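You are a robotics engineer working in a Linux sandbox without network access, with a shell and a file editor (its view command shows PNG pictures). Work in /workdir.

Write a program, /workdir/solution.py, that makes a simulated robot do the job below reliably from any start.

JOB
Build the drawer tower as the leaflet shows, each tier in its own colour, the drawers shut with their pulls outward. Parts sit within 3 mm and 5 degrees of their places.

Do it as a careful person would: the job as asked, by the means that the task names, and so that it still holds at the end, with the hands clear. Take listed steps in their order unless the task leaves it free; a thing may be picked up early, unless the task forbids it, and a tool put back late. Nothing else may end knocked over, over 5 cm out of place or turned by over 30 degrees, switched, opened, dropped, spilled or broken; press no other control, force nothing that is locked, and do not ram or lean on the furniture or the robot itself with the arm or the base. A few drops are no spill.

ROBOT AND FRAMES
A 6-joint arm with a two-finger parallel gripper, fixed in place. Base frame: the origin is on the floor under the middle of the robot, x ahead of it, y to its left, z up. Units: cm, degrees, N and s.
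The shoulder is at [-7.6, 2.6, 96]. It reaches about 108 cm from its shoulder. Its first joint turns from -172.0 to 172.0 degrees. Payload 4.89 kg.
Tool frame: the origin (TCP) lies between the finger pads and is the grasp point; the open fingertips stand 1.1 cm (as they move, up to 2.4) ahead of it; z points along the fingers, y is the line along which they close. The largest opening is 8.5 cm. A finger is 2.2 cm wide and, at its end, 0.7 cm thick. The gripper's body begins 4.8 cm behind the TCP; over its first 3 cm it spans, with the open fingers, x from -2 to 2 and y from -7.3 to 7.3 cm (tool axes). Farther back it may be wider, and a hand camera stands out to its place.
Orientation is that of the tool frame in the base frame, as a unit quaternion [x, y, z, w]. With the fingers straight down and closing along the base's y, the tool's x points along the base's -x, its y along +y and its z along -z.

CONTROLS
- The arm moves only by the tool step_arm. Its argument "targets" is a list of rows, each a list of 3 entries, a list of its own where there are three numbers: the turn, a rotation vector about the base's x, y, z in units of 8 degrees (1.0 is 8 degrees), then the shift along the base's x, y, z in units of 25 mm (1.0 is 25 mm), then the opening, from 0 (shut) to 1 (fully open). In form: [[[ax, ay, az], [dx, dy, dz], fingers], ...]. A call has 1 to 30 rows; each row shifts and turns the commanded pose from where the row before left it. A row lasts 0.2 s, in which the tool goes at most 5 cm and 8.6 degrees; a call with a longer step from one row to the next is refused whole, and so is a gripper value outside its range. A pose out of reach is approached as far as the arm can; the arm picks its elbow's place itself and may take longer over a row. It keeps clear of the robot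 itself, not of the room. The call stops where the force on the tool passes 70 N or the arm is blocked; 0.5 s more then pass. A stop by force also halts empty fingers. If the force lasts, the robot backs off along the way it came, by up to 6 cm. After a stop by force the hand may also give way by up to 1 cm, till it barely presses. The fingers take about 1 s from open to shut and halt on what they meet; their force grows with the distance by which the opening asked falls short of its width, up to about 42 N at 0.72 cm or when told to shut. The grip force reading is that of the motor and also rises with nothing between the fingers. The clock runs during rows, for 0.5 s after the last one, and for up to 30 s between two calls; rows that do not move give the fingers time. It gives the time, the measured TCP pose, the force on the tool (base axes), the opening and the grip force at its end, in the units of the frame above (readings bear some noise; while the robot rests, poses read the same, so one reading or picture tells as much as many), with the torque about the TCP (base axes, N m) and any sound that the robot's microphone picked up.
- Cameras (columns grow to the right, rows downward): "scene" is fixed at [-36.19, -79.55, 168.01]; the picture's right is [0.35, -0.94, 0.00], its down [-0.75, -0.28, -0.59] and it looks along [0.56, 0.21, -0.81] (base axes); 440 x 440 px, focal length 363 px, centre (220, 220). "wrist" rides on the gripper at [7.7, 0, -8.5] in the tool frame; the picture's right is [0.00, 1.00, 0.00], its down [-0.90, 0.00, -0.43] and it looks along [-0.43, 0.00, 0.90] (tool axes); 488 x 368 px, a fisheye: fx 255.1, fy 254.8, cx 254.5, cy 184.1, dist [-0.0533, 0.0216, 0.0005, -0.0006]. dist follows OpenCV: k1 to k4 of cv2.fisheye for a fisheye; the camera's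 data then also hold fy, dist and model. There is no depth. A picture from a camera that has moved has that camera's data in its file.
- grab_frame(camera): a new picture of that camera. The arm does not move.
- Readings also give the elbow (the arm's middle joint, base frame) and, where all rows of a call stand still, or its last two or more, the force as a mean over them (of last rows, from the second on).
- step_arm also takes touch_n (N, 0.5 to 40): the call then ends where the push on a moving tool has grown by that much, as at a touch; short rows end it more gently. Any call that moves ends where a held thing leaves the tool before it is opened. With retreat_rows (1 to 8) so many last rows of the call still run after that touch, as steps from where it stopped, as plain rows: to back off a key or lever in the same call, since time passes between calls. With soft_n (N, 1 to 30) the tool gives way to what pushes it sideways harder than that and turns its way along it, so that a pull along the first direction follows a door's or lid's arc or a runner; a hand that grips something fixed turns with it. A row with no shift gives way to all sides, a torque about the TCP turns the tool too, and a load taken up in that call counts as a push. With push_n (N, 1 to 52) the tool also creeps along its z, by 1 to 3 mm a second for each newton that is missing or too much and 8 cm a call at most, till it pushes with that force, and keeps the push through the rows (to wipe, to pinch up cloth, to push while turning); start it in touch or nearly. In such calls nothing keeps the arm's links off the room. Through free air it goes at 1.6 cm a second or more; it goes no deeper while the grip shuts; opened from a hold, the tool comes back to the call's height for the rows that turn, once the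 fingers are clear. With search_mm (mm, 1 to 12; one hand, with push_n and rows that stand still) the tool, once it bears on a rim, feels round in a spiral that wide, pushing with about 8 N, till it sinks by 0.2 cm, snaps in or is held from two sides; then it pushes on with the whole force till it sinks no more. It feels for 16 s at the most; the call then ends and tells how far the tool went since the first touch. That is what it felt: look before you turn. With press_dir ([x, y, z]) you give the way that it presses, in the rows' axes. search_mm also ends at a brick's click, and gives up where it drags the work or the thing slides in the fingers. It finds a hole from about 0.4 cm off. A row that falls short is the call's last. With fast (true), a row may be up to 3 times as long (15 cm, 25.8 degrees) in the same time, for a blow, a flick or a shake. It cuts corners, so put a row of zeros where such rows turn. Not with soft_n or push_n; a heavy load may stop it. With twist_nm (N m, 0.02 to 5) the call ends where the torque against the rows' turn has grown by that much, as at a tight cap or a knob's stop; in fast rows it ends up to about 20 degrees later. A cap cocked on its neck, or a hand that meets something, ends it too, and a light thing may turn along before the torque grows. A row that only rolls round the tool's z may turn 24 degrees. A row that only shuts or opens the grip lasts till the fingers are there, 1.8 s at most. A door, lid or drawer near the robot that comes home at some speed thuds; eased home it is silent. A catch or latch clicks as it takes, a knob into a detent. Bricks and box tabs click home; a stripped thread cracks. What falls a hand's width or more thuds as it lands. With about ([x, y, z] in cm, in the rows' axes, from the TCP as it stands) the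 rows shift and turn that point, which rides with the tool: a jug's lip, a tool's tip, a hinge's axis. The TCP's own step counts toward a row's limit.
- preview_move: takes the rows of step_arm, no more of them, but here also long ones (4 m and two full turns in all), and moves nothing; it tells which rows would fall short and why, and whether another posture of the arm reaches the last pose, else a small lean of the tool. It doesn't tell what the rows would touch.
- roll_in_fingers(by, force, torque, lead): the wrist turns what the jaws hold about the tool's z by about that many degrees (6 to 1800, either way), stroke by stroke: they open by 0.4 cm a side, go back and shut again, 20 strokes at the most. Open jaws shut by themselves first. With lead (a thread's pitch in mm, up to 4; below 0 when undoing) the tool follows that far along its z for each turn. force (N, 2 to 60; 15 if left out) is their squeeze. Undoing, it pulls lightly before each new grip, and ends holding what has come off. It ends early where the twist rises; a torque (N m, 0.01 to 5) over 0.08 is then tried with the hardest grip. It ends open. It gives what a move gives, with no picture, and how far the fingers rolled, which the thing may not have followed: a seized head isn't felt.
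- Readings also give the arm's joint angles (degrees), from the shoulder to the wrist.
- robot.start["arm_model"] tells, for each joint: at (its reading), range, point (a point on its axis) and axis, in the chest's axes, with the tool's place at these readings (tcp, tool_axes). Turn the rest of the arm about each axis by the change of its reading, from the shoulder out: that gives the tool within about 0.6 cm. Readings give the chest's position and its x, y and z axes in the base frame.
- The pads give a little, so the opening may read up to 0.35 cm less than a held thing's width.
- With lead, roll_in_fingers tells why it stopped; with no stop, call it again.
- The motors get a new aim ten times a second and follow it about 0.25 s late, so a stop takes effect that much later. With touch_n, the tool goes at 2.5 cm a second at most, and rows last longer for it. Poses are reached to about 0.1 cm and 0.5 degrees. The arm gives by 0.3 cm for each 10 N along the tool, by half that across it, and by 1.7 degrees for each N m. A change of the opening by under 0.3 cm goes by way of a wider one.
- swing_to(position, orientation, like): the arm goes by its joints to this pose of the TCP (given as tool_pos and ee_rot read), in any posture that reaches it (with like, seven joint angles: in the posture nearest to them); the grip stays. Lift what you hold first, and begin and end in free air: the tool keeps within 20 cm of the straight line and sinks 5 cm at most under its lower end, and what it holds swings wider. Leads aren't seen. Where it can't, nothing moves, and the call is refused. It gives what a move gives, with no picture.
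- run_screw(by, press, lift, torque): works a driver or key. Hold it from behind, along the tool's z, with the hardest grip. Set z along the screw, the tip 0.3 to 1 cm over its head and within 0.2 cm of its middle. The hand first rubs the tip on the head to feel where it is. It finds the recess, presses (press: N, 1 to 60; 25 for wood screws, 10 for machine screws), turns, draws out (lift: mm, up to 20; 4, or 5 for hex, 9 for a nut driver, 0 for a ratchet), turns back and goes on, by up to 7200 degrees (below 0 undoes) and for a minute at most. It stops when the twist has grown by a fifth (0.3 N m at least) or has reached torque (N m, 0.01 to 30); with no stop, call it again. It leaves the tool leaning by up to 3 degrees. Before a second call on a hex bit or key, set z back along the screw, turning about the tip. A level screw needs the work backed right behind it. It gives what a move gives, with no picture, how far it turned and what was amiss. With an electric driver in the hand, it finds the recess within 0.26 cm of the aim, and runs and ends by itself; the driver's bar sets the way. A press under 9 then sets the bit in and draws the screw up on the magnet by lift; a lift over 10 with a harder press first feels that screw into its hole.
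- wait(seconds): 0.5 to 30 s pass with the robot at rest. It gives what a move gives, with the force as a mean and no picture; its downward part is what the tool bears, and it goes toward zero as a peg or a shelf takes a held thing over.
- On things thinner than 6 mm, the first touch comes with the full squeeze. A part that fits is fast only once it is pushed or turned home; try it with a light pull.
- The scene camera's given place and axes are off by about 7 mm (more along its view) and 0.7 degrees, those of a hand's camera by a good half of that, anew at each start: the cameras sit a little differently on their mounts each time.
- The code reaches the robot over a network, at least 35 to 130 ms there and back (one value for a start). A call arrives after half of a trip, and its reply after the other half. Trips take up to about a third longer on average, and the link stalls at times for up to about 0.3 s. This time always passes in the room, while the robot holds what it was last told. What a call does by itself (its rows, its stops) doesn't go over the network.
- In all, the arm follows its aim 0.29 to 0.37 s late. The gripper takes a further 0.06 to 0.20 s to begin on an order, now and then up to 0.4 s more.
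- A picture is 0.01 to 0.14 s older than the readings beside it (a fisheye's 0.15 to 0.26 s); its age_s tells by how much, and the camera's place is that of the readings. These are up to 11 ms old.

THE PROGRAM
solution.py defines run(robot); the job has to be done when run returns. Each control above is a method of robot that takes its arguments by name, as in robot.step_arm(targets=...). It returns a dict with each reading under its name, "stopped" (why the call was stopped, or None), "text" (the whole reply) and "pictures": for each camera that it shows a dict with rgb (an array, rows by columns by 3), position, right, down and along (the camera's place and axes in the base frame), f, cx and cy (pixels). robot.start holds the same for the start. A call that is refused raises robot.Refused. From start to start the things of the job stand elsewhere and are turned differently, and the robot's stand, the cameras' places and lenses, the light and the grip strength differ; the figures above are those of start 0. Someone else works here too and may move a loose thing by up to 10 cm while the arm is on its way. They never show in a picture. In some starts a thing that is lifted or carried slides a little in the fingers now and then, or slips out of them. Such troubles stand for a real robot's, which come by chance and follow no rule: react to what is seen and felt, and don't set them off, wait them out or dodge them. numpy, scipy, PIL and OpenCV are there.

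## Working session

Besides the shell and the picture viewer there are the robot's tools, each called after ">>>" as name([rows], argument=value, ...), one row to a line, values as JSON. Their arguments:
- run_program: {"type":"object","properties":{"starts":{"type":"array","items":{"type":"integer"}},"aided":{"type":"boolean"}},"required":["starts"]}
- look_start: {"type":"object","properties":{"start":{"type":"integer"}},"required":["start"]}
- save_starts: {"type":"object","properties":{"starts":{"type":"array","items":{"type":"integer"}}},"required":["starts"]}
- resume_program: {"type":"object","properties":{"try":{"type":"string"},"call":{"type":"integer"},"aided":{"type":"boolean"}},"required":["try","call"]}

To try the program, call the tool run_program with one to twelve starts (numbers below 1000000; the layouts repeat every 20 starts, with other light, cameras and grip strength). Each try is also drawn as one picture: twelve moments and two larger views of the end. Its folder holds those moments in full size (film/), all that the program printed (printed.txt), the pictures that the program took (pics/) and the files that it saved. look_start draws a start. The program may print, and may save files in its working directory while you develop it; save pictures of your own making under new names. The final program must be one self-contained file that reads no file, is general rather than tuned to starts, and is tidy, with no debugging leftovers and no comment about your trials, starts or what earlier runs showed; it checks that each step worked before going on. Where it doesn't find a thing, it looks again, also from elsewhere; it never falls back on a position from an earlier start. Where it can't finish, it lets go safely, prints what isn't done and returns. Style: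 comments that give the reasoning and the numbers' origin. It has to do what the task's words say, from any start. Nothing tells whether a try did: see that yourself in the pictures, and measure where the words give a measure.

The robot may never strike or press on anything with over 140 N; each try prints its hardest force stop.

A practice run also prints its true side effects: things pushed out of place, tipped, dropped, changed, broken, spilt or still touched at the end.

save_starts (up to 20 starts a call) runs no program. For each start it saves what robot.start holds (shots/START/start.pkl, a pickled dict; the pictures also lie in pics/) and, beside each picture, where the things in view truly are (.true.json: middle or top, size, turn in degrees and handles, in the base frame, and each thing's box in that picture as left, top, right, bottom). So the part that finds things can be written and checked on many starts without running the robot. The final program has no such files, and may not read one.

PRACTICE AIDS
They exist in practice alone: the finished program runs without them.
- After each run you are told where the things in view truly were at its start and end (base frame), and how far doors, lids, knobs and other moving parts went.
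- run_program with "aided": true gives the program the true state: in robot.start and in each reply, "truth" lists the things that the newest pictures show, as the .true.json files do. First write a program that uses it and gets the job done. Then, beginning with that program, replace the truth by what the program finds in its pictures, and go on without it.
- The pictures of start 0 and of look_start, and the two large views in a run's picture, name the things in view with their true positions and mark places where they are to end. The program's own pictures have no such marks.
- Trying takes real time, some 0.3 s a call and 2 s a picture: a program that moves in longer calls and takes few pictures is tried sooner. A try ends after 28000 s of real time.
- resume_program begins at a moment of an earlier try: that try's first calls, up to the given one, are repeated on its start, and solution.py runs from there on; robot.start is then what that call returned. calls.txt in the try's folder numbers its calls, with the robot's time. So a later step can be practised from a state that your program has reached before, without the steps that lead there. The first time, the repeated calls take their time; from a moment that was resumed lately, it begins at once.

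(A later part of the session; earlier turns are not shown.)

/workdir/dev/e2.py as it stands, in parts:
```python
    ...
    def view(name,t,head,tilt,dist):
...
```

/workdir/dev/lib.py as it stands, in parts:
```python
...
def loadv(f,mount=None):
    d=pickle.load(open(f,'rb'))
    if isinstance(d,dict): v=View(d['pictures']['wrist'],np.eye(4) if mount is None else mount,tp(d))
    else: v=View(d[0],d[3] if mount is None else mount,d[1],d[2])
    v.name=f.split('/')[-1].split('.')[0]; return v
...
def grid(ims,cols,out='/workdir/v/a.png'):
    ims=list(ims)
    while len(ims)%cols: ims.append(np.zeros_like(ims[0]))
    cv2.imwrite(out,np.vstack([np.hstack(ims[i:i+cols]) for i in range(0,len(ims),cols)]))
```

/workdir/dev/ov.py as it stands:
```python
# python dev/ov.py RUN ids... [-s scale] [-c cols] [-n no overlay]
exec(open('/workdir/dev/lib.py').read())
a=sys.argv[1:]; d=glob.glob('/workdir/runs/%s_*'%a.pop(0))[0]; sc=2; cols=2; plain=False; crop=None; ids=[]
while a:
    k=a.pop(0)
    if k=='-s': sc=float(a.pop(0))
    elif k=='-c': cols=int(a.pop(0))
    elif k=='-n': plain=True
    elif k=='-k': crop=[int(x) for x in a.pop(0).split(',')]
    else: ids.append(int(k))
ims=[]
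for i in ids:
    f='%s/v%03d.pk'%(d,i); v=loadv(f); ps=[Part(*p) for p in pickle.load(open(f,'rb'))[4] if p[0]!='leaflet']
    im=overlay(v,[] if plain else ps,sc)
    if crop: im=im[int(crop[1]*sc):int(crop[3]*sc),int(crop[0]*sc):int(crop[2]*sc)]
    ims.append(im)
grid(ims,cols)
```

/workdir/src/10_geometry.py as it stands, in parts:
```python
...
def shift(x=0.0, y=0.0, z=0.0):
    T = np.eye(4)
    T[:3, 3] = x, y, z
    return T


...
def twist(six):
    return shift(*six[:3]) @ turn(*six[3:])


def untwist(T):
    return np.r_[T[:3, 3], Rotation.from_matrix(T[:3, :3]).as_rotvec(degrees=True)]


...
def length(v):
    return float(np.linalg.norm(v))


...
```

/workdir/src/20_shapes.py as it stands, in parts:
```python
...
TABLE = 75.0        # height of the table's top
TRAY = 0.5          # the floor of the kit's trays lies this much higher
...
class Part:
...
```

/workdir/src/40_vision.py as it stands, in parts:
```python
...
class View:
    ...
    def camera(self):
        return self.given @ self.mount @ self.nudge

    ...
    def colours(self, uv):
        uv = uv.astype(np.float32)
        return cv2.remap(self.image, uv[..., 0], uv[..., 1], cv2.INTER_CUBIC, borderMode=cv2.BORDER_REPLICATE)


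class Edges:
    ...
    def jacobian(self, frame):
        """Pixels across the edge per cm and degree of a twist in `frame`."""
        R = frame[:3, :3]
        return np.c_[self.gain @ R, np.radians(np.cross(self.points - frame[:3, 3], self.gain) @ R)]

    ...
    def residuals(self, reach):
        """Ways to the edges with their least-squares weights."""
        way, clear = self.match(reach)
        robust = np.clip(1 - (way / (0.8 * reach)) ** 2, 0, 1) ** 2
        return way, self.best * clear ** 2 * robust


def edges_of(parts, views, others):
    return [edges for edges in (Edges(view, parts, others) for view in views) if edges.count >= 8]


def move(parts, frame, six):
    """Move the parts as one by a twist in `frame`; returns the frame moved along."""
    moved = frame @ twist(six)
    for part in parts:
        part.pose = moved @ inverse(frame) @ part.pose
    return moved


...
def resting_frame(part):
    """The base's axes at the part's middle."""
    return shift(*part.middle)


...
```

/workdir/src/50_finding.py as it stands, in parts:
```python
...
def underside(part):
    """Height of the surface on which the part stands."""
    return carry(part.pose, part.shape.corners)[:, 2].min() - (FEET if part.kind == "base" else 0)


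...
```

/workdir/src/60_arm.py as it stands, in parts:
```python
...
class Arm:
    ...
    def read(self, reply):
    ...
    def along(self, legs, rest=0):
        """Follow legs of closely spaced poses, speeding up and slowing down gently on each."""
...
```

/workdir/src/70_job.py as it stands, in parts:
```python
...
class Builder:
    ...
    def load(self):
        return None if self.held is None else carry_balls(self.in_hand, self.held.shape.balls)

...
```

View /workdir/v/b.png

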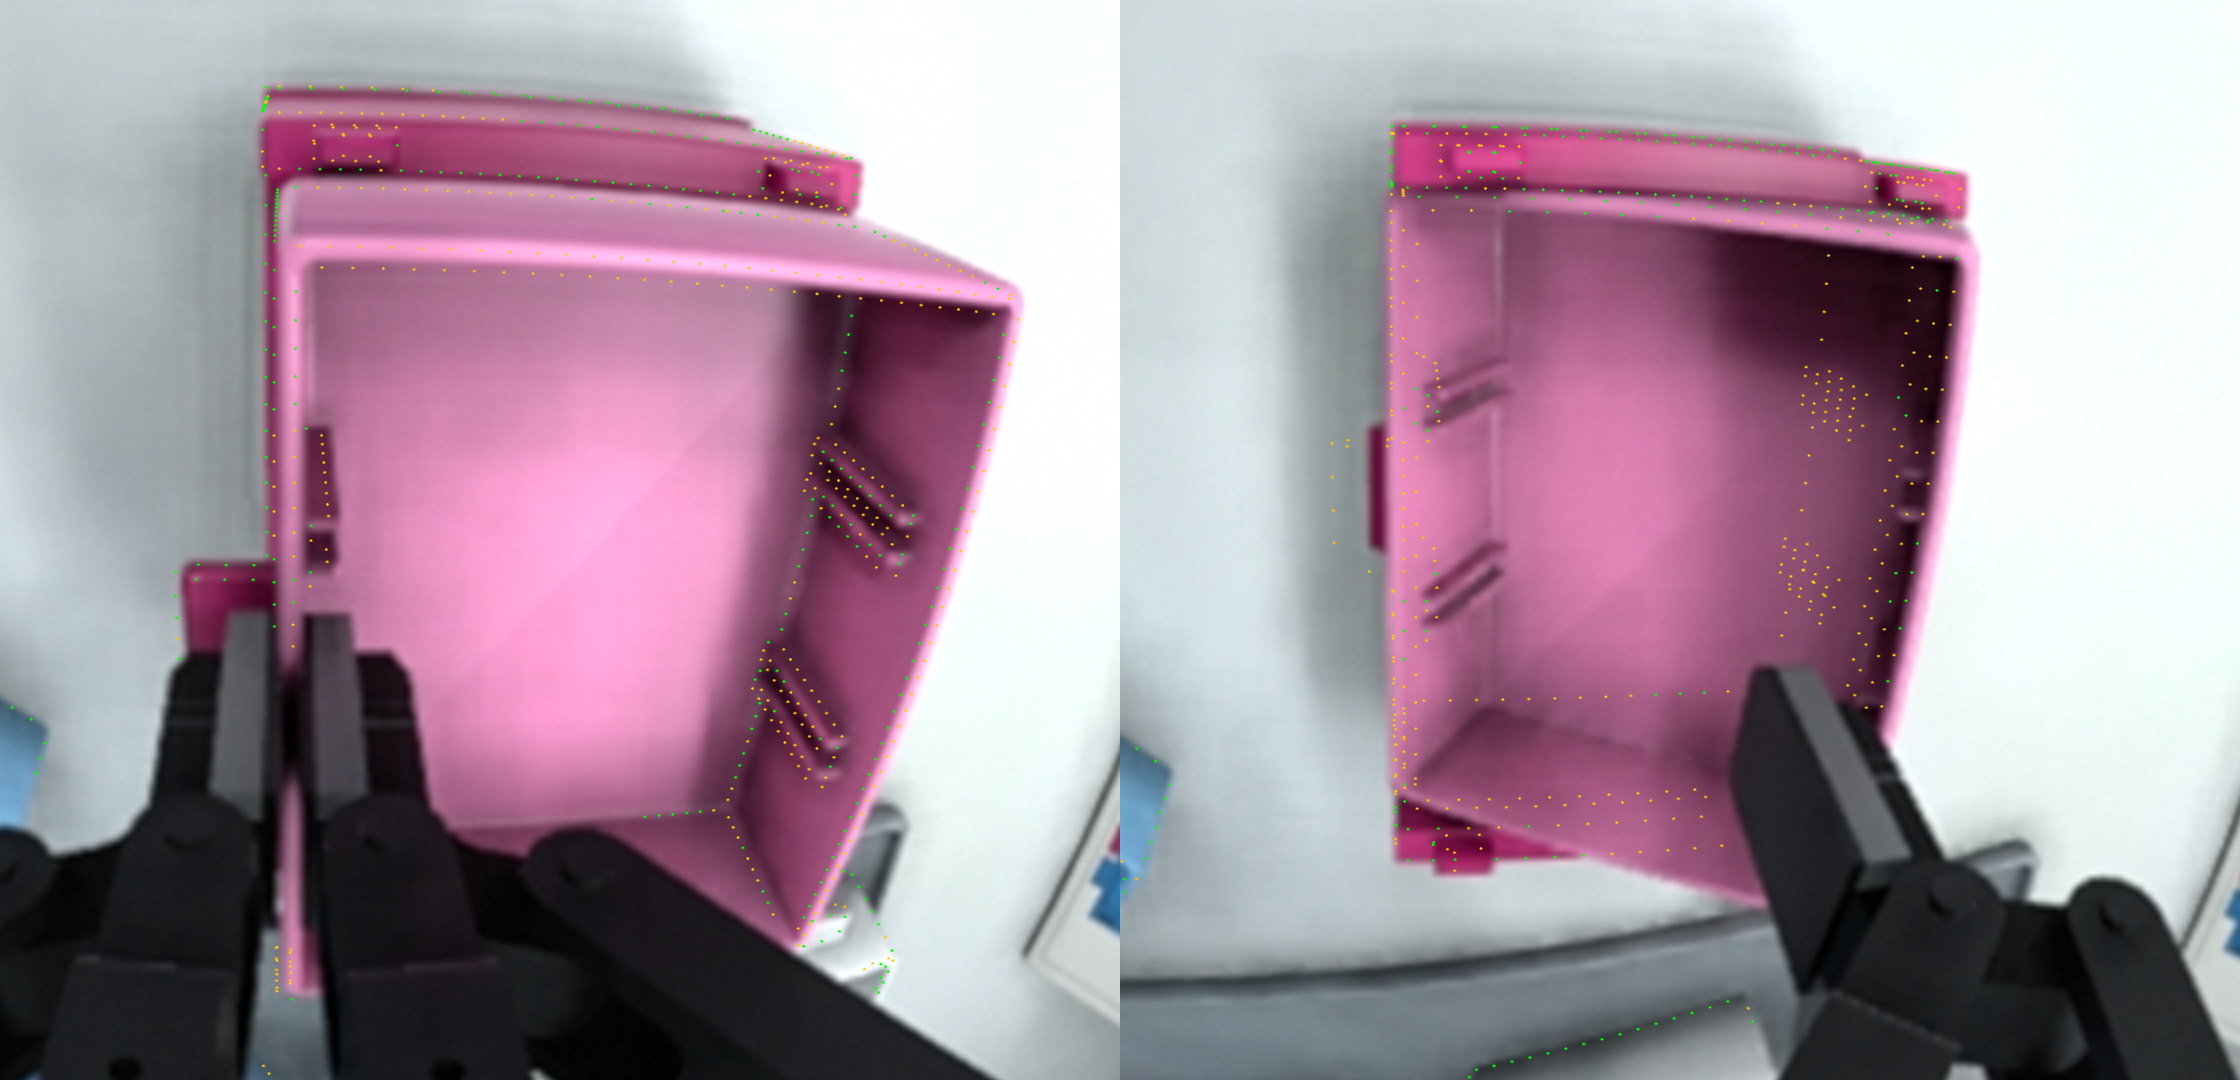

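View /workdir/v/a.png

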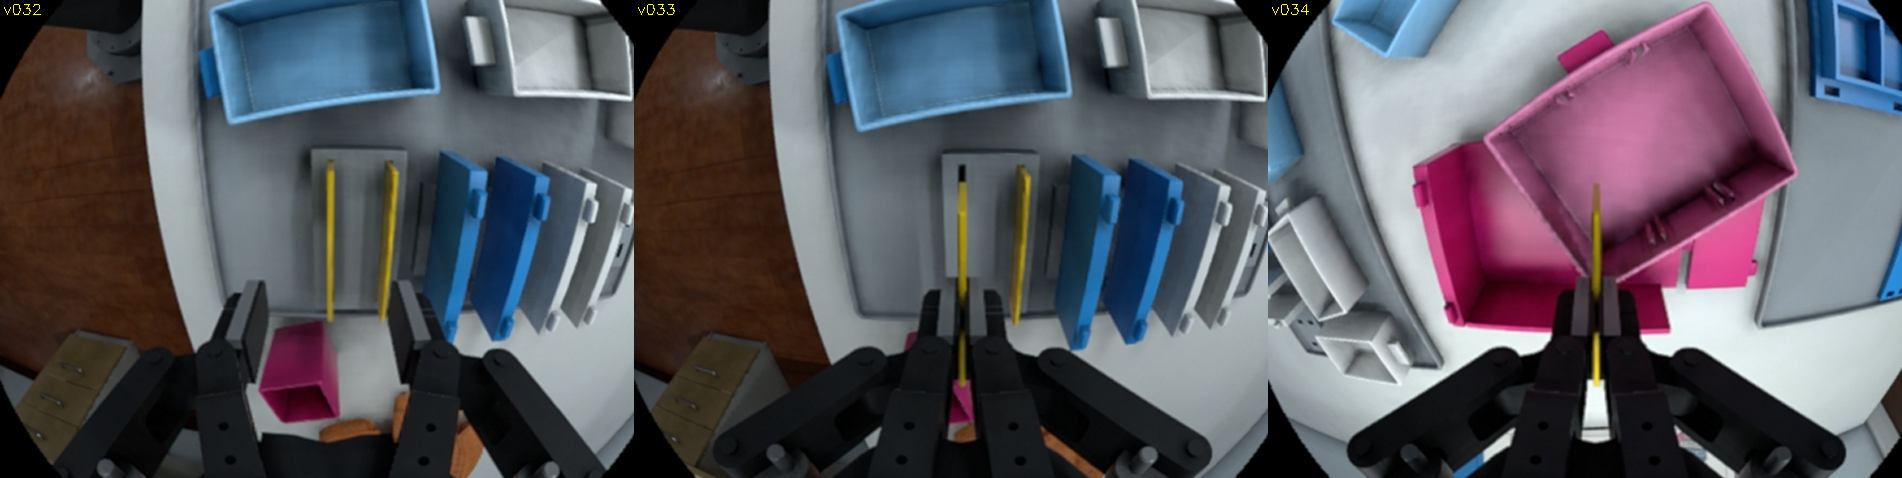

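```bash
cd /workdir; python dev/ov.py 016 19 20 23 24 -s 4 -k 120,60,380,330 -c 2
```

```text
(no output)
```

View /workdir/v/a.png

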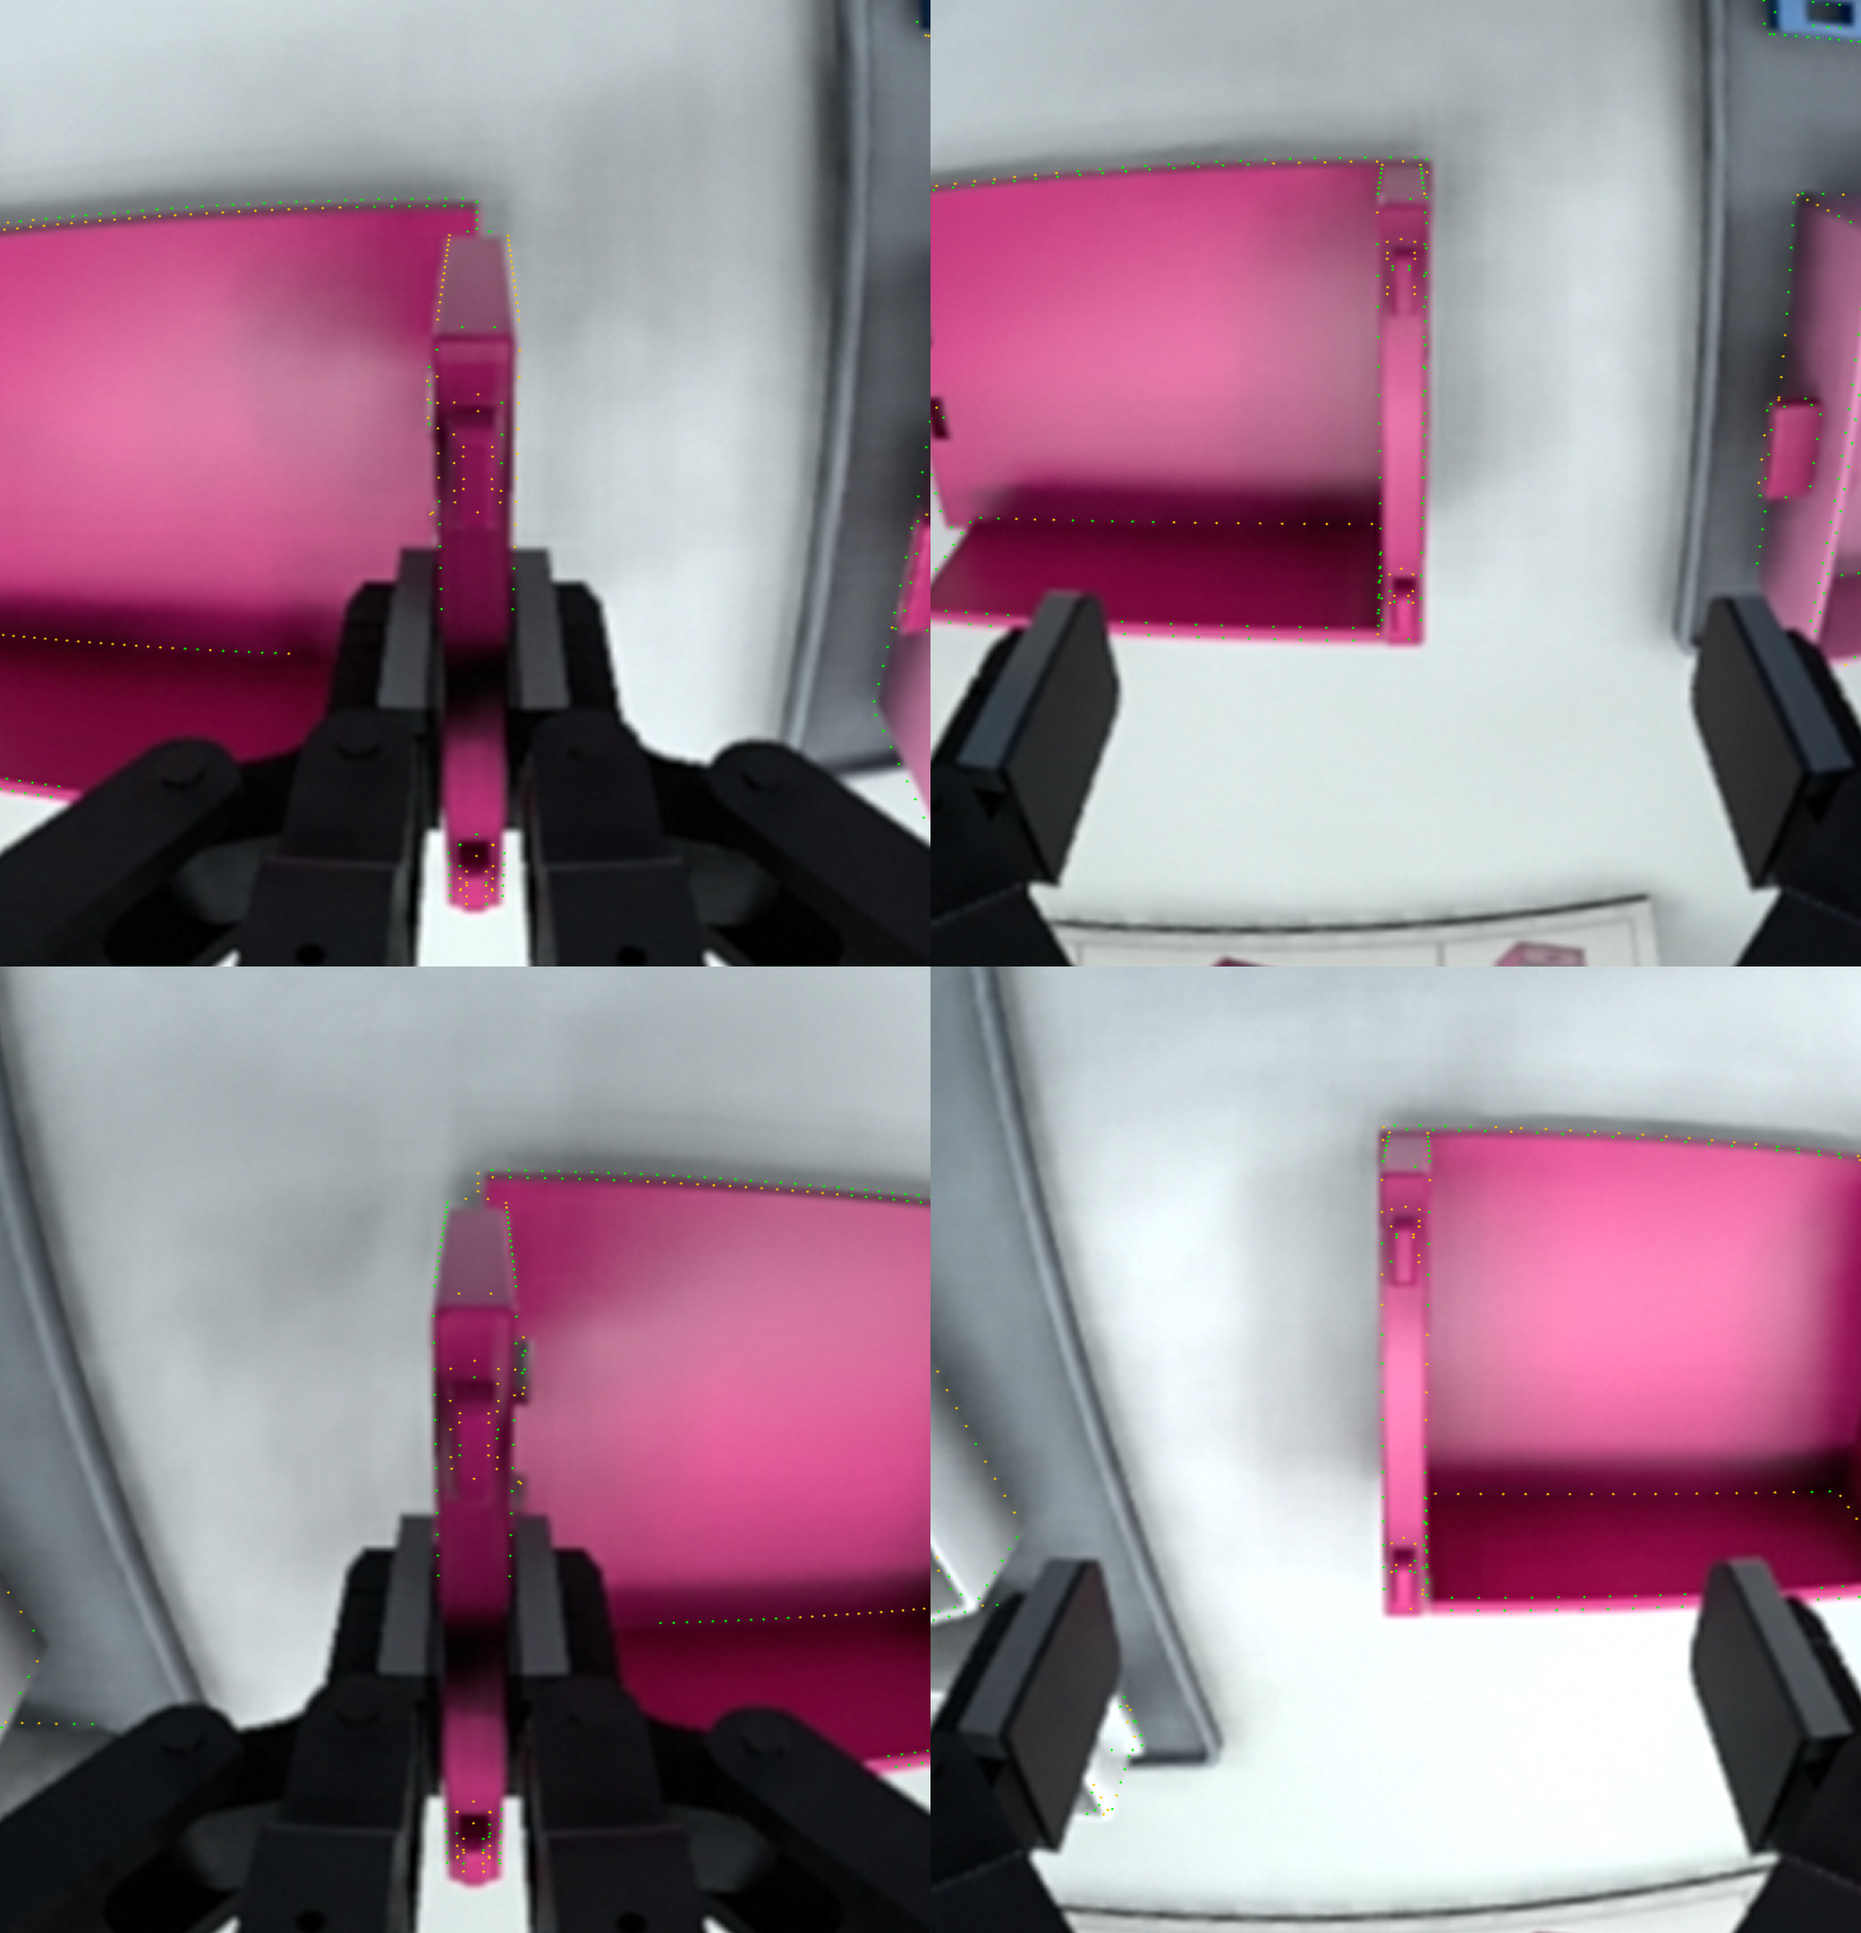

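```bash
cd /workdir; python - <<'EOF'
import json,glob,collections
d=collections.defaultdict(collections.Counter)
for f in glob.glob('shots/*/**/*.true.json',recursive=True):
    t=json.load(open(f))
    for e in (t if isinstance(t,list) else t.get('things',t)):
        d[e['name']][(tuple(e.get('size',())),(e.get('middle') or e.get('top'))[2])]+=1
print(e)
for k,v in d.items(): print(k,v.most_common(4))
EOF
```

```text
Traceback (most recent call last):
  File "<stdin>", line 6, in <module>
TypeError: 'NoneType' object is not subscriptable
```

```bash
cd /workdir; python - <<'EOF'
import json,glob,collections
d=collections.defaultdict(collections.Counter)
for f in glob.glob('shots/*/**/*.true.json',recursive=True):
    t=json.load(open(f))
    for e in (t if isinstance(t,list) else t.get('things',t)):
        d[e['name']][str([(k,v[2] if k in('middle','top','centre') else v) for k,v in e.items() if k in('middle','top','size','centre')])]+=1
print(e)
for k,v in d.items(): print(k,v.most_common(3))
EOF
```

```text
{'name': 'small drawer', 'centre': [8.0, -68.5, 77.6], 'size': [5.8, 10.7, 4.2], 'yaw': 138.0, 'tilt': 0, 'foot_top_z': [75.5, 79.7], 'box': [154, 279, 202, 344]}
tower base [("[('centre', 77.8), ('size', [14.3, 10.0, 5.5])]", 40)]
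side panel [("[('centre', 78.6), ('size', [0.9, 10.0, 6.0])]", 240)]
wide drawer [("[('centre', 77.6), ('size', [12.0, 10.7, 4.2])]", 36), ("[('centre', 77.1), ('size', [12.0, 10.7, 4.2])]", 4)]
divider [("[('centre', 77.3), ('size', [0.3, 8.6, 3.7])]", 80)]
deck [("[('centre', 78.2), ('size', [14.3, 10.0, 5.3])]", 80)]
small drawer [("[('centre', 77.6), ('size', [5.8, 10.7, 4.2])]", 114), ("[('centre', 77.1), ('size', [5.8, 10.7, 4.2])]", 46)]
```

```bash
cd /workdir; python - <<'EOF'
import json,glob,collections
d=collections.defaultdict(collections.Counter)
for f in glob.glob('shots/*/**/*.true.json',recursive=True):
    t=json.load(open(f))
    for e in (t if isinstance(t,list) else t.get('things',t)):
        d[e['name']][str(e['foot_top_z'])]+=1
for k,v in d.items(): print(k,v.most_common(3))
EOF
grep -n "truth" -r dev/*.py | head -3
```

```text
tower base [('[75.0, 80.5]', 40)]
side panel [('[75.6, 81.6]', 240)]
wide drawer [('[75.5, 79.7]', 36), ('[75.0, 79.2]', 4)]
divider [('[75.5, 79.2]', 80)]
deck [('[75.5, 80.8]', 80)]
small drawer [('[75.5, 79.7]', 114), ('[75.0, 79.2]', 46)]
```

```bash
cd /workdir; sed -n 1,200p dev/fitdims.py | cut -c1-220
```

```text
import numpy as np, cv2, pickle, glob, sys
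from scipy.spatial.transform import Rotation as Rot
from scipy.ndimage import map_coordinates
np.set_printoptions(precision=3,suppress=True,linewidth=170)
def Rz(d): return Rot.from_euler('z',d,degrees=True).as_matrix()
class Shape:
    def __init__(s,add,cut=(),add2=()):
        B=np.array(list(add)+list(cut)+list(add2),float)
        s.g=[np.unique(np.round(B[:,2*a:2*a+2],4)) for a in range(3)]
        c=np.meshgrid(*[(g[1:]+g[:-1])/2 for g in s.g],indexing='ij')
        occ=np.zeros(c[0].shape,bool)
        for i,b in enumerate(B):
            m=np.all([(c[a]>b[2*a])&(c[a]<b[2*a+1]) for a in range(3)],0)
            occ[m]=not(len(add)<=i<len(add)+len(cut))
        s.occ=occ; s.g0=[g.copy() for g in s.g]
        o=np.pad(occ,1); s.E=[]
        for a in range(3):
            b,c_=(a+1)%3,(a+2)%3
            t=o.transpose(a,b,c_)
            for j in range(len(s.g[b])):
                for k in range(len(s.g[c_])):
                    q=t[1:-1,j:j+2,k:k+2].reshape(-1,4); n=q.sum(1)
                    code=np.where(n==1,q.argmax(1),np.where(n==3,4+q.argmin(1),-1))
                    i=0
                    while i<len(code):
                        e=i
                        while e<len(code) and code[e]==code[i]: e+=1
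                        if code[i]>=0: s.E.append((a,j,k,i,e,code[i]))
                        i=e
        # merged boxes
        left=occ.copy(); s.bi=[]
        while left.any():
            lo=np.argwhere(left)[0]; hi=lo+1
            for a in range(3):
                while hi[a]<occ.shape[a]:
                    h=hi.copy(); h[a]+=1
                    if occ[lo[0]:h[0],lo[1]:h[1],lo[2]:h[2]].all(): hi=h
                    else: break
            left[lo[0]:hi[0],lo[1]:hi[1],lo[2]:hi[2]]=False; s.bi.append((lo,hi))
        s.off=np.cumsum([0]+[len(g) for g in s.g])
    def boxes(s): return np.array([[[s.g[a][l[a]] for a in range(3)],[s.g[a][h[a]] for a in range(3)]] for l,h in s.bi])
    def samples(s,step=0.25):
        P=[];D=[];I=[];O=[];K=[]
        for a,j,k,i,e,code in s.E:
            b,c=(a+1)%3,(a+2)%3
            L=s.g[a][e]-s.g[a][i]
            if L<0.35: continue
            n=max(1,int((L-0.24)/step))
            for t in s.g[a][i]+0.12+(np.arange(n)+.5)/n*(L-0.24):
                p=np.zeros(3);p[a]=t;p[b]=s.g[b][j];p[c]=s.g[c][k]
                o=np.zeros(3); q=code%4; o[b]=1 if q//2 else -1; o[c]=1 if q%2 else -1
                if code<4: o=-o
                P.append(p);D.append(np.eye(3)[a]);I.append((b,s.off[b]+j,c,s.off[c]+k));O.append(o);K.append(code<4)
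        return np.array(P),np.array(D),np.array(I),np.array(O),np.array(K)
def sym(bs,ax):
    o=[]
    for b in bs:
        m=list(b); m[2*ax],m[2*ax+1]=-b[2*ax+1],-b[2*ax]; o+=[b,tuple(m)]
    return o
def project(c,X):
    r=np.hypot(X[:,0],X[:,1])+1e-12; th=np.arctan2(r,X[:,2]); k=c['dist']; t2=th*th
    td=th*(1+t2*(k[0]+t2*(k[1]+t2*(k[2]+t2*k[3]))))
    return np.stack([c['f']*td*X[:,0]/r+c['cx'],c['fy']*td*X[:,1]/r+c['cy']],1)
def hits(o,P,B):
    d=P-o; d[np.abs(d)<1e-9]=1e-9
    t0=(B[None,:,0]-o)/d[:,None]; t1=(B[None,:,1]-o)/d[:,None]
    lo=np.minimum(t0,t1).max(2); hi=np.maximum(t0,t1).min(2)
    return ((lo<hi)&(lo<1)&(hi>0)).any(1)
def load(f):
    d=pickle.load(open(f,'rb')); c=dict(d['pictures']['wrist'])
    c['R']=Rot.from_matrix(np.array([c['right'],c['down'],c['along']]).T).as_matrix(); c['name']=f.split('/')[-1][:-4]
    c['lin']=cv2.GaussianBlur((c['rgb']/255.).astype(np.float32)**GAM,(0,0),0.6)
    c['dx']=np.zeros(6)
    return c
GAM=float(sys.argv[2]) if len(sys.argv)>2 else 1.0
def campose(c,he):
    R=c['R']@Rot.from_rotvec(he[3:]+c['dx'][3:]).as_matrix(); return c['position']+c['R']@(he[:3]+c['dx'][:3]),R
def measure(c,uv,n,rng):
    t=np.arange(-rng-1,rng+1.01,0.5); tan=np.stack([-n[:,1],n[:,0]],1); prof=0
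    for w in(-1,0,1):
        q=(uv[:,None]+n[:,None]*t[None,:,None]+tan[:,None]*w).astype(np.float32)
        prof=prof+cv2.remap(c['lin'],q[...,0],q[...,1],cv2.INTER_CUBIC)/3
    g=np.linalg.norm(prof[:,2:]-prof[:,:-2],axis=2); tt=t[1:-1]
    pk=(g[:,1:-1]>=g[:,:-2])&(g[:,1:-1]>g[:,2:])
    sc=pk*np.sqrt(g[:,1:-1])*np.exp(-.5*(tt[1:-1]/(rng*.6))**2)
    i=sc.argmax(1)+1; r=np.arange(len(uv)); a,b,cc=g[r,i-1],g[r,i],g[r,i+1]
    d=tt[i]+0.5*0.5*(a-cc)/np.minimum(a-2*b+cc,-1e-9)
    return d,b*(sc.max(1)>0)
def solve(S,objs,cams,he,iters,free_dims=True,free_views=False,mask=None,verbose=True):
    names=list(S); so={};n=6+6*len(objs)
    for k in names: so[k]=n; n+=S[k].off[-1]
    vo=n; n+=6*len(cams)
    for rng in iters:
        H=np.zeros((n,n));gv=np.zeros(n);res=[]
        sm={k:S[k].samples() for k in names}; bx={k:S[k].boxes() for k in names}
        for ci,c in enumerate(cams):
            o,R=campose(c,he); c['draw']=[]
            for oi,(k,p,Ro) in enumerate(objs):
                if np.linalg.norm(p-o)>33: continue
                P,D,I,O,K=sm[k]; W=P@Ro.T+p; X=(W-o)@R; uv=project(c,X)
                ok=(uv[:,0]>8)&(uv[:,0]<480)&(uv[:,1]>8)&(uv[:,1]<360)&(X[:,2]>0.55*np.linalg.norm(X,axis=1))
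                ok[ok]&=~mask[uv[ok,1].astype(int),uv[ok,0].astype(int)]
                if ok.sum()<10: continue
                for k2,p2,R2 in objs:
                    if np.linalg.norm(p2-p)<20 and ok.any(): ok[ok]&=~hits((o-p2)@R2,((P[ok]+0.01*O[ok])@Ro.T+p-p2)@R2,bx[k2])
                if k=='div': ok&=P[:,2]>2.0
                if ok.sum()<5: continue
                P,D,I,O,K,W,X,uv=[x[ok] for x in(P,D,I,O,K,W,X,uv)]
                Jp=np.stack([(project(c,X+1e-3*e)-uv)/1e-3 for e in np.eye(3)],2)
                tn=np.einsum('nij,nj->ni',Jp,D@Ro.T@R); ln=np.linalg.norm(tn,axis=1); tn/=ln[:,None]; nn=np.stack([-tn[:,1],tn[:,0]],1)
                d,st=measure(c,uv,nn,rng)
                # crowded edges
                dd=uv[:,None]-uv[None]; along=np.abs(np.einsum('nmi,ni->nm',dd,tn)); across=np.abs(np.einsum('nmi,ni->nm',dd,nn))
                other=(I[:,None,1]!=I[None,:,1])|(I[:,None,3]!=I[None,:,3])
                crowd=((along<3)&(across<2.6)&other&(np.abs(tn@tn.T)>.8)).any(1)
                a=np.einsum('ni,nij->nj',nn,Jp); aw=a@R.T
                J=np.zeros((len(P),n))
                J[:,:3]=-a; J[:,3:6]=np.cross(a,X); J[:,vo+6*ci:vo+6*ci+6]=J[:,:6]
                J[:,6+6*oi:9+6*oi]=aw; J[:,9+6*oi:12+6*oi]=np.cross(W-p,aw)
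                al=aw@Ro; r=np.arange(len(P))
                J[r,so[k]+I[:,1]]=al[r,I[:,0]]; J[r,so[k]+I[:,3]]=al[r,I[:,2]]
                w=np.clip(st/0.08,0,1)**2*np.clip(1-(d/(rng*.8))**2,0,1)**2*np.where(K,1,.3)*np.where(crowd,0.03,1)*np.clip(ln/10,0,1)/0.3**2
                H+=J.T@(J*w[:,None]); gv+=J.T@(w*d); res.append(np.stack([d,w],1)); c['draw'].append((uv,nn,d,w))
        pr=np.zeros(n);x0=np.zeros(n)
        pr[:3]=1/.5**2;pr[3:6]=1/.01**2;x0[:6]=he
        for oi,(k,p,Ro) in enumerate(objs):
            pr[6+6*oi:12+6*oi]=[1,1,1e6,1e8 if k not in('div','pan') else 1e3,1e8 if k not in('div','pan') else 1e3,1]
        for k in names:
            pr[so[k]:so[k]+S[k].off[-1]]=1/.1**2 if free_dims else 1e9
            x0[so[k]:so[k]+S[k].off[-1]]=(np.concatenate(S[k].g)-np.concatenate(S[k].g0))*(free_dims)
        for ci,c in enumerate(cams):
            pr[vo+6*ci:vo+6*ci+6]=[1/.1**2]*3+[1/.003**2]*3 if free_views else 1e12
            x0[vo+6*ci:vo+6*ci+6]=c['dx']
        H+=np.diag(pr); dx=np.linalg.solve(H,gv-pr*x0)
        he+=dx[:6]
        for oi,ob in enumerate(objs):
            ob[1]=ob[1]+dx[6+6*oi:9+6*oi]; ob[2]=Rot.from_rotvec(dx[9+6*oi:12+6*oi]).as_matrix()@ob[2]
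        for k in names:
            for a in range(3): S[k].g[a]=S[k].g[a]+dx[so[k]+S[k].off[a]:so[k]+S[k].off[a+1]]
        for ci,c in enumerate(cams): c['dx']=c['dx']+dx[vo+6*ci:vo+6*ci+6]
        res=np.vstack(res)
        if verbose: print(rng,'rms %.3f'%np.sqrt((res[:,0]**2*res[:,1]).sum()/res[:,1].sum()),'n %.0f'%(res[:,1].sum()*.09),he[:3],np.degrees(he[3:]))
    return np.diag(H),so
def draw(c,sc=3):
    im=cv2.resize(c['rgb'][...,::-1],None,fx=sc,fy=sc,interpolation=cv2.INTER_CUBIC)
    for uv,nn,d,w in c['draw']:
        for u,ww in zip(uv,w): cv2.circle(im,tuple(np.round(((u+.5)*sc-.5)*16).astype(int)),16,(0,255,0) if ww>3 else (0,200,255),-1,cv2.LINE_AA,4)
    return im
def shapes():
    S={}
    def slots(ys,z0=-1,z1=1.0): return sym(sym([(6.38,6.88,y-.68,y+.68,z0,z1) for y in ys],0),1)
    S['base']=Shape([(-7.15,7.15,-5,5,0.2,.7),(-6.15,6.15,4.65,5,.7,5.5)],slots([1.45]))
    S['deck']=Shape([(-7.15,7.15,-5,5,0,.5),(-6.15,6.15,4.65,5,.5,5.3),(-.1,.1,-4.3,4.65,.5,.8)],slots([1.45,3.7]))
    S['top']=Shape([(-7.15,7.15,-5,5,0,.5),(-5.9,5.9,-4.7,4.7,.5,2.3)],slots([3.7])+[(-5.6,.6,-4.4,4.4,.5,3),(.9,5.6,-4.4,-.3,.5,3),(.9,5.6,0,4.4,.5,3)])
    S['pan']=Shape([(-.45,.45,-5,5,.6,5.4)]+sym([(-.2,.2,3.1,4.3,5.4,6)],1))
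    S['div']=Shape([(-.15,.15,-4.3,4.3,0,3.7)])
    S['sd']=Shape([(-2.9,2.9,-4.05,5.35,0,4.2),(-1.4,1.4,-5.35,-4.05,2,2.6)],[(-2.65,2.65,-3.8,5.1,.25,5)])
    S['wd']=Shape([(-6,6,-4.05,5.35,0,4.2),(-1.4,1.4,-5.35,-4.05,2,2.6)],[(-5.75,5.75,-3.8,5.1,.25,5)])
    S['cup']=Shape([(-2.1,2.1,-2.1,2.1,0,6)],[(-1.85,1.85,-1.85,1.85,.25,7)])
    return S
def gmask(cams):
    m=np.max([c['rgb'].max(2) for c in cams],0); med=np.median([c['rgb'].max(2) for c in cams],0)
    k=(med<75).astype(np.uint8); k=cv2.morphologyEx(k,cv2.MORPH_CLOSE,np.ones((7,7)))
    return cv2.dilate(k,np.ones((13,13)))>0
if __name__=='__main__':
    cams=[load(f) for f in sorted(glob.glob('runs/004_start19/*.pkl'))]
    mask=gmask(cams); S=shapes()
    O=lambda k,x,y,z,yaw:[k,np.array([x,y,z],float),Rz(yaw)]
    objs=[O('base',42.3,-57.1,75,-41),O('deck',53.7,-21.1,75.5,-45),O('deck',65.8,-33.3,75.5,-45),O('wd',56.5,-42.6,75.5,-45)]
    objs+=[O('pan',x,y,75.6,139) for x,y in[(8.7,-75.9),(11.4,-78.3),(14.1,-80.6),(16.8,-83),(19.6,-85.4),(22.3,-87.7)]]
    objs+=[O('sd',x,y,75.5,139) for x,y in[(9.8,-60),(16.2,-65.6),(22.7,-71.3),(29.2,-77)]]+[O('div',3.9,-71.7,75.5,139),O('div',6.2,-73.6,75.5,139)]
    he=np.zeros(6)
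    solve(S,objs,cams,he,[12,12,8,8,5,5,4,3],False,False,mask)
    pickle.dump((S,objs,he),open('dev/fit0.pk','wb'))
    C={c['name']:c for c in cams}
    def bp(c,u,v,z):
        o,R=campose(c,he); K=np.array([[c['f'],0,c['cx']],[0,c['fy'],c['cy']],[0,0,1]])
        x=cv2.fisheye.undistortPoints(np.array([[[u,v]]],float),K,c['dist'])[0,0]; r=R@[x[0],x[1],1]; return o+r*(z-o[2])/r[2]
    for u,v in[(158,802),(487,680),(572,902),(249,1033)]: print('top',bp(C['top0'],90+u/2-.25,20+(v-540)/2-.25,75.5))
    for u,v in[(282,818),(408,750),(474,875),(348,945)]: print('cup',bp(C['cup0'],90+u/2-.25,20+(v-540)/2-.25,81))
    cv2.imwrite('v/a.png',np.vstack([np.hstack([draw(C[n],2) for n in r]) for r in(('base1','dk1'),('pan2','sd4'))]))
```

```bash
cd /workdir; for d in runs/0*; do echo $d $(ls $d/v*.pk 2>/dev/null | wc -l); done; cat > dev/dims.py <<'EOF'
# joint fit of part sizes, mount and edge bias on the views of one run
exec(open('/workdir/dev/lib.py').read())
def load(run,ids):
    fs=[glob.glob('/workdir/runs/%s_*'%run)[0]+'/v%03d.pk'%i for i in ids]
    last=pickle.load(open(fs[-1],'rb')); mount=last[3].copy()
    return [loadv(f,mount) for f in fs],[Part(*p) for p in last[4] if p[0]!='leaflet'],mount
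def solve(views,parts,mount,gamma=1,bias=True,fixed={}):
    if gamma!=1:
        for v in views:
            rgb=(v.lens['rgb']/255.).astype(np.float32)**gamma
            v.image=cv2.GaussianBlur(rgb*(0.8/np.percentile(rgb.max(2),90)),(0,0),0.6)
    keys={}
    def key(kind,a,val):
        sym=(a==0 and kind!='top') or (a==1 and kind in('side','divider','cup'))
        k=(kind,'xyz'[a],round(abs(val) if sym else val,3))
        return keys.setdefault(k,len(keys)),(np.sign(val) if sym else 1)
    for p in parts:
        for a in range(3):
            for g in p.shape.grid[a]: key(p.kind,a,g)
    o=7+6*(len(parts)+len(views)); n=o+len(keys); D=np.zeros(n)
    st=1/np.r_[[.5]*3,[.6]*3,[1 if bias else 1e-4],[5,5,1e-3,1e-3,1e-3,20]*len(parts),([.03]*3+[.06]*3)*len(views),[1e-3 if k[1:]==('z',0) or k in fixed else .15 for k in keys]]**2
    for k,i in keys.items():
        if k in fixed: D[o+i]=fixed[k]-k[2]
    D0=D.copy()
    for reach in (3,3,3,2,2):
        now=D-D0; now[:6]=untwist(mount); now[7+6*len(parts):o]=np.concatenate([untwist(v.nudge) for v in views])
        H=np.diag(st); g=-st*now; rs=[]
        for i,p in enumerate(parts):
            for e in edges_of([p],views,[q for q in parts if q is not p]):
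                if length(p.middle-e.view.camera[:3,3])>36: continue
                idx=e.picked[0]; J=np.zeros((e.count,n)); gl=e.gain@p.pose[:3,:3]
                for r,(pt,al) in enumerate(zip(p.shape.points[idx],p.shape.along[idx])):
                    for a in range(3):
                        if not al[a]:
                            k,s=key(p.kind,a,pt[a]); J[r,o+k]=s*gl[r,a]
                lum=lambda s: e.view.colours((e.uv+s*e.normal)[None])[0]
                d=lum(1.5)-lum(-1.5); J[:,6]=-(d*np.abs(d)).sum(1)/((d*d).sum(1)+1e-6)*np.minimum(1,np.linalg.norm(d,axis=1)/.3)
                e.uv=e.uv+e.normal*(J[:,o:]@D[o:]+J[:,6]*D[6])[:,None]
                way,w=e.residuals(reach)
                if w.sum()<.2*e.best.sum(): continue
                J[:,:6]=-e.jacobian(e.view.camera); vi=7+6*(len(parts)+views.index(e.view)); J[:,vi:vi+6]=J[:,:6]
                J[:,7+6*i:13+6*i]=e.jacobian(resting_frame(p))
                H+=.2*J.T@(J*w[:,None]); g+=.2*J.T@(w*way); rs.append(np.c_[way,w])
        x=np.linalg.solve(H,g); D+=x; mount[:]=mount@twist(x[:6])
        for i,p in enumerate(parts): move([p],resting_frame(p),x[7+6*i:13+6*i])
        for i,v in enumerate(views): v.nudge=v.nudge@twist(x[7+6*(len(parts)+i):][:6])
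    rs=np.vstack(rs); print('rms %.3f'%np.sqrt((rs[:,0]**2*rs[:,1]).sum()/rs[:,1].sum()),'n',round(rs[:,1].sum()*.16),'bias %.2f'%D[6],untwist(mount))
    sd=np.sqrt(np.diag(np.linalg.inv(H)))
    return {k:(k[2]+D[o+i],sd[o+i]) for k,i in keys.items()}
if __name__=='__main__':
    out=[]
    for gamma,bias in ((1,False),(1,True),(2.2,True)):
        views,parts,mount=load('015',range(1,15))
        for p in parts:
            lv=TABLE+(TRAY if underside(p)>TABLE+.25 else 0)+(0.14 if p.kind=='side' else 0)
            p.pose=shift(z=lv-underside(p))@p.pose
        out.append(solve(views,parts,mount,gamma,bias))
    for k in out[0]:
        if out[0][k][1]<.06 and k[1:]!=('z',0): print(k,*['%.3f'%o[k][0] for o in out],'+-%.3f'%out[0][k][1])
EOF
python dev/dims.py
```

```text
runs/002_start1 0
runs/003_start1 0
runs/004_start19 0
runs/005_start19 0
runs/006_start0 0
runs/006_start4 7
runs/006_start9 7
runs/007_start4 0
runs/007_start9 0
runs/008_start4 6
runs/009_start0 8
runs/009_start1 8
runs/009_start2 8
runs/009_start3 8
runs/009_start4 8
runs/009_start5 8
runs/009_start6 8
runs/009_start7 8
runs/009_start8 8
runs/009_start9 8
runs/010_start10 13
runs/010_start13 13
runs/010_start17 13
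runs/011_start11 14
runs/012_start11 30
runs/013_start12 14
runs/014_start12 19
runs/015_start12 18
runs/016_start12 18
rms 0.252 n 2634 bias 0.00 [ 0.07 -0.11 -0.49 -0.37  0.23 -0.12]
rms 0.248 n 2639 bias 0.09 [ 0.07 -0.1  -0.5  -0.37  0.24 -0.12]
rms 0.250 n 2539 bias -0.13 [ 0.06 -0.11 -0.49 -0.39  0.25 -0.13]
('base', 'x', np.float64(7.15)) 7.147 7.152 7.151 +-0.022
('base', 'x', np.float64(6.86)) 6.827 6.833 6.830 +-0.030
('base', 'x', np.float64(6.26)) 6.241 6.235 6.222 +-0.050
('base', 'x', np.float64(6.02)) 6.000 6.010 6.019 +-0.035
('base', 'z', np.float64(0.7)) 0.724 0.741 0.735 +-0.051
('base', 'z', np.float64(5.28)) 5.179 5.199 5.194 +-0.059
('deck', 'x', np.float64(7.15)) 7.171 7.158 7.147 +-0.013
('deck', 'x', np.float64(6.86)) 6.840 6.845 6.837 +-0.019
('deck', 'x', np.float64(6.26)) 6.279 6.266 6.238 +-0.014
('deck', 'x', np.float64(6.02)) 6.046 6.042 6.020 +-0.022
('deck', 'x', np.float64(0.1)) 0.025 0.026 0.039 +-0.019
('deck', 'y', np.float64(-5.0)) -5.009 -4.999 -4.988 +-0.047
('deck', 'y', np.float64(-4.255)) -4.260 -4.263 -4.263 +-0.060
('deck', 'y', np.float64(-2.945)) -2.963 -2.955 -2.936 +-0.055
('deck', 'y', np.float64(-2.055)) -2.053 -2.063 -2.066 +-0.055
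('deck', 'y', np.float64(-0.745)) -0.759 -0.751 -0.737 +-0.056
('deck', 'y', np.float64(0.745)) 0.758 0.749 0.739 +-0.054
('deck', 'y', np.float64(2.945)) 2.961 2.952 2.934 +-0.054
('deck', 'y', np.float64(4.255)) 4.248 4.255 4.257 +-0.058
('deck', 'y', np.float64(4.63)) 4.642 4.641 4.623 +-0.047
('deck', 'y', np.float64(5.0)) 5.011 5.002 4.997 +-0.047
('deck', 'z', np.float64(0.7)) 0.705 0.726 0.761 +-0.028
('deck', 'z', np.float64(1.0)) 1.076 1.112 1.136 +-0.044
('deck', 'z', np.float64(5.28)) 5.192 5.223 5.248 +-0.035
('top', 'x', np.float64(-7.15)) -7.159 -7.152 -7.147 +-0.050
('top', 'x', np.float64(-5.82)) -5.826 -5.816 -5.813 +-0.049
('top', 'x', np.float64(-5.5)) -5.485 -5.489 -5.471 +-0.048
('top', 'x', np.float64(0.69)) 0.680 0.687 0.685 +-0.048
('top', 'x', np.float64(1.03)) 1.047 1.038 1.036 +-0.048
('top', 'x', np.float64(5.5)) 5.455 5.460 5.454 +-0.049
('top', 'x', np.float64(5.82)) 5.809 5.796 5.794 +-0.051
('top', 'x', np.float64(7.15)) 7.157 7.152 7.148 +-0.049
('top', 'y', np.float64(-4.61)) -4.647 -4.634 -4.616 +-0.054
('top', 'y', np.float64(-4.3)) -4.280 -4.283 -4.257 +-0.051
('top', 'y', np.float64(-0.46)) -0.476 -0.466 -0.469 +-0.053
('top', 'y', np.float64(-0.12)) -0.100 -0.106 -0.104 +-0.051
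('top', 'y', np.float64(4.3)) 4.301 4.308 4.296 +-0.047
('top', 'y', np.float64(4.61)) 4.627 4.620 4.623 +-0.047
('top', 'y', np.float64(5.0)) 5.016 5.010 5.004 +-0.048
('top', 'z', np.float64(0.7)) 0.717 0.727 0.746 +-0.040
('top', 'z', np.float64(2.32)) 2.324 2.347 2.380 +-0.036
('wide drawer', 'x', np.float64(5.95)) 5.917 5.914 5.927 +-0.025
('wide drawer', 'x', np.float64(5.73)) 5.688 5.695 5.690 +-0.032
('wide drawer', 'z', np.float64(0.26)) 0.335 0.325 0.317 +-0.060
('wide drawer', 'z', np.float64(4.13)) 4.110 4.122 4.112 +-0.040
('small drawer', 'x', np.float64(2.865)) 2.858 2.849 2.838 +-0.018
('small drawer', 'x', np.float64(2.645)) 2.591 2.605 2.593 +-0.027
('small drawer', 'x', np.float64(1.27)) 1.282 1.274 1.275 +-0.042
('small drawer', 'z', np.float64(4.13)) 4.147 4.144 4.134 +-0.052
('cup', 'x', np.float64(2.03)) 1.986 2.000 2.007 +-0.052
('cup', 'y', np.float64(2.03)) 1.994 1.980 1.992 +-0.043
('side', 'x', np.float64(0.435)) 0.448 0.437 0.425 +-0.009
('side', 'x', np.float64(0.25)) 0.219 0.214 0.215 +-0.039
('side', 'x', np.float64(0.15)) 0.189 0.181 0.193 +-0.059
('side', 'y', np.float64(4.96)) 4.928 4.941 4.953 +-0.025
('side', 'y', np.float64(4.2)) 4.165 4.180 4.187 +-0.052
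('side', 'z', np.float64(4.58)) 4.484 4.498 4.480 +-0.042
('divider', 'x', np.float64(0.125)) 0.160 0.152 0.157 +-0.025
('divider', 'y', np.float64(4.3)) 4.280 4.293 4.308 +-0.047
```

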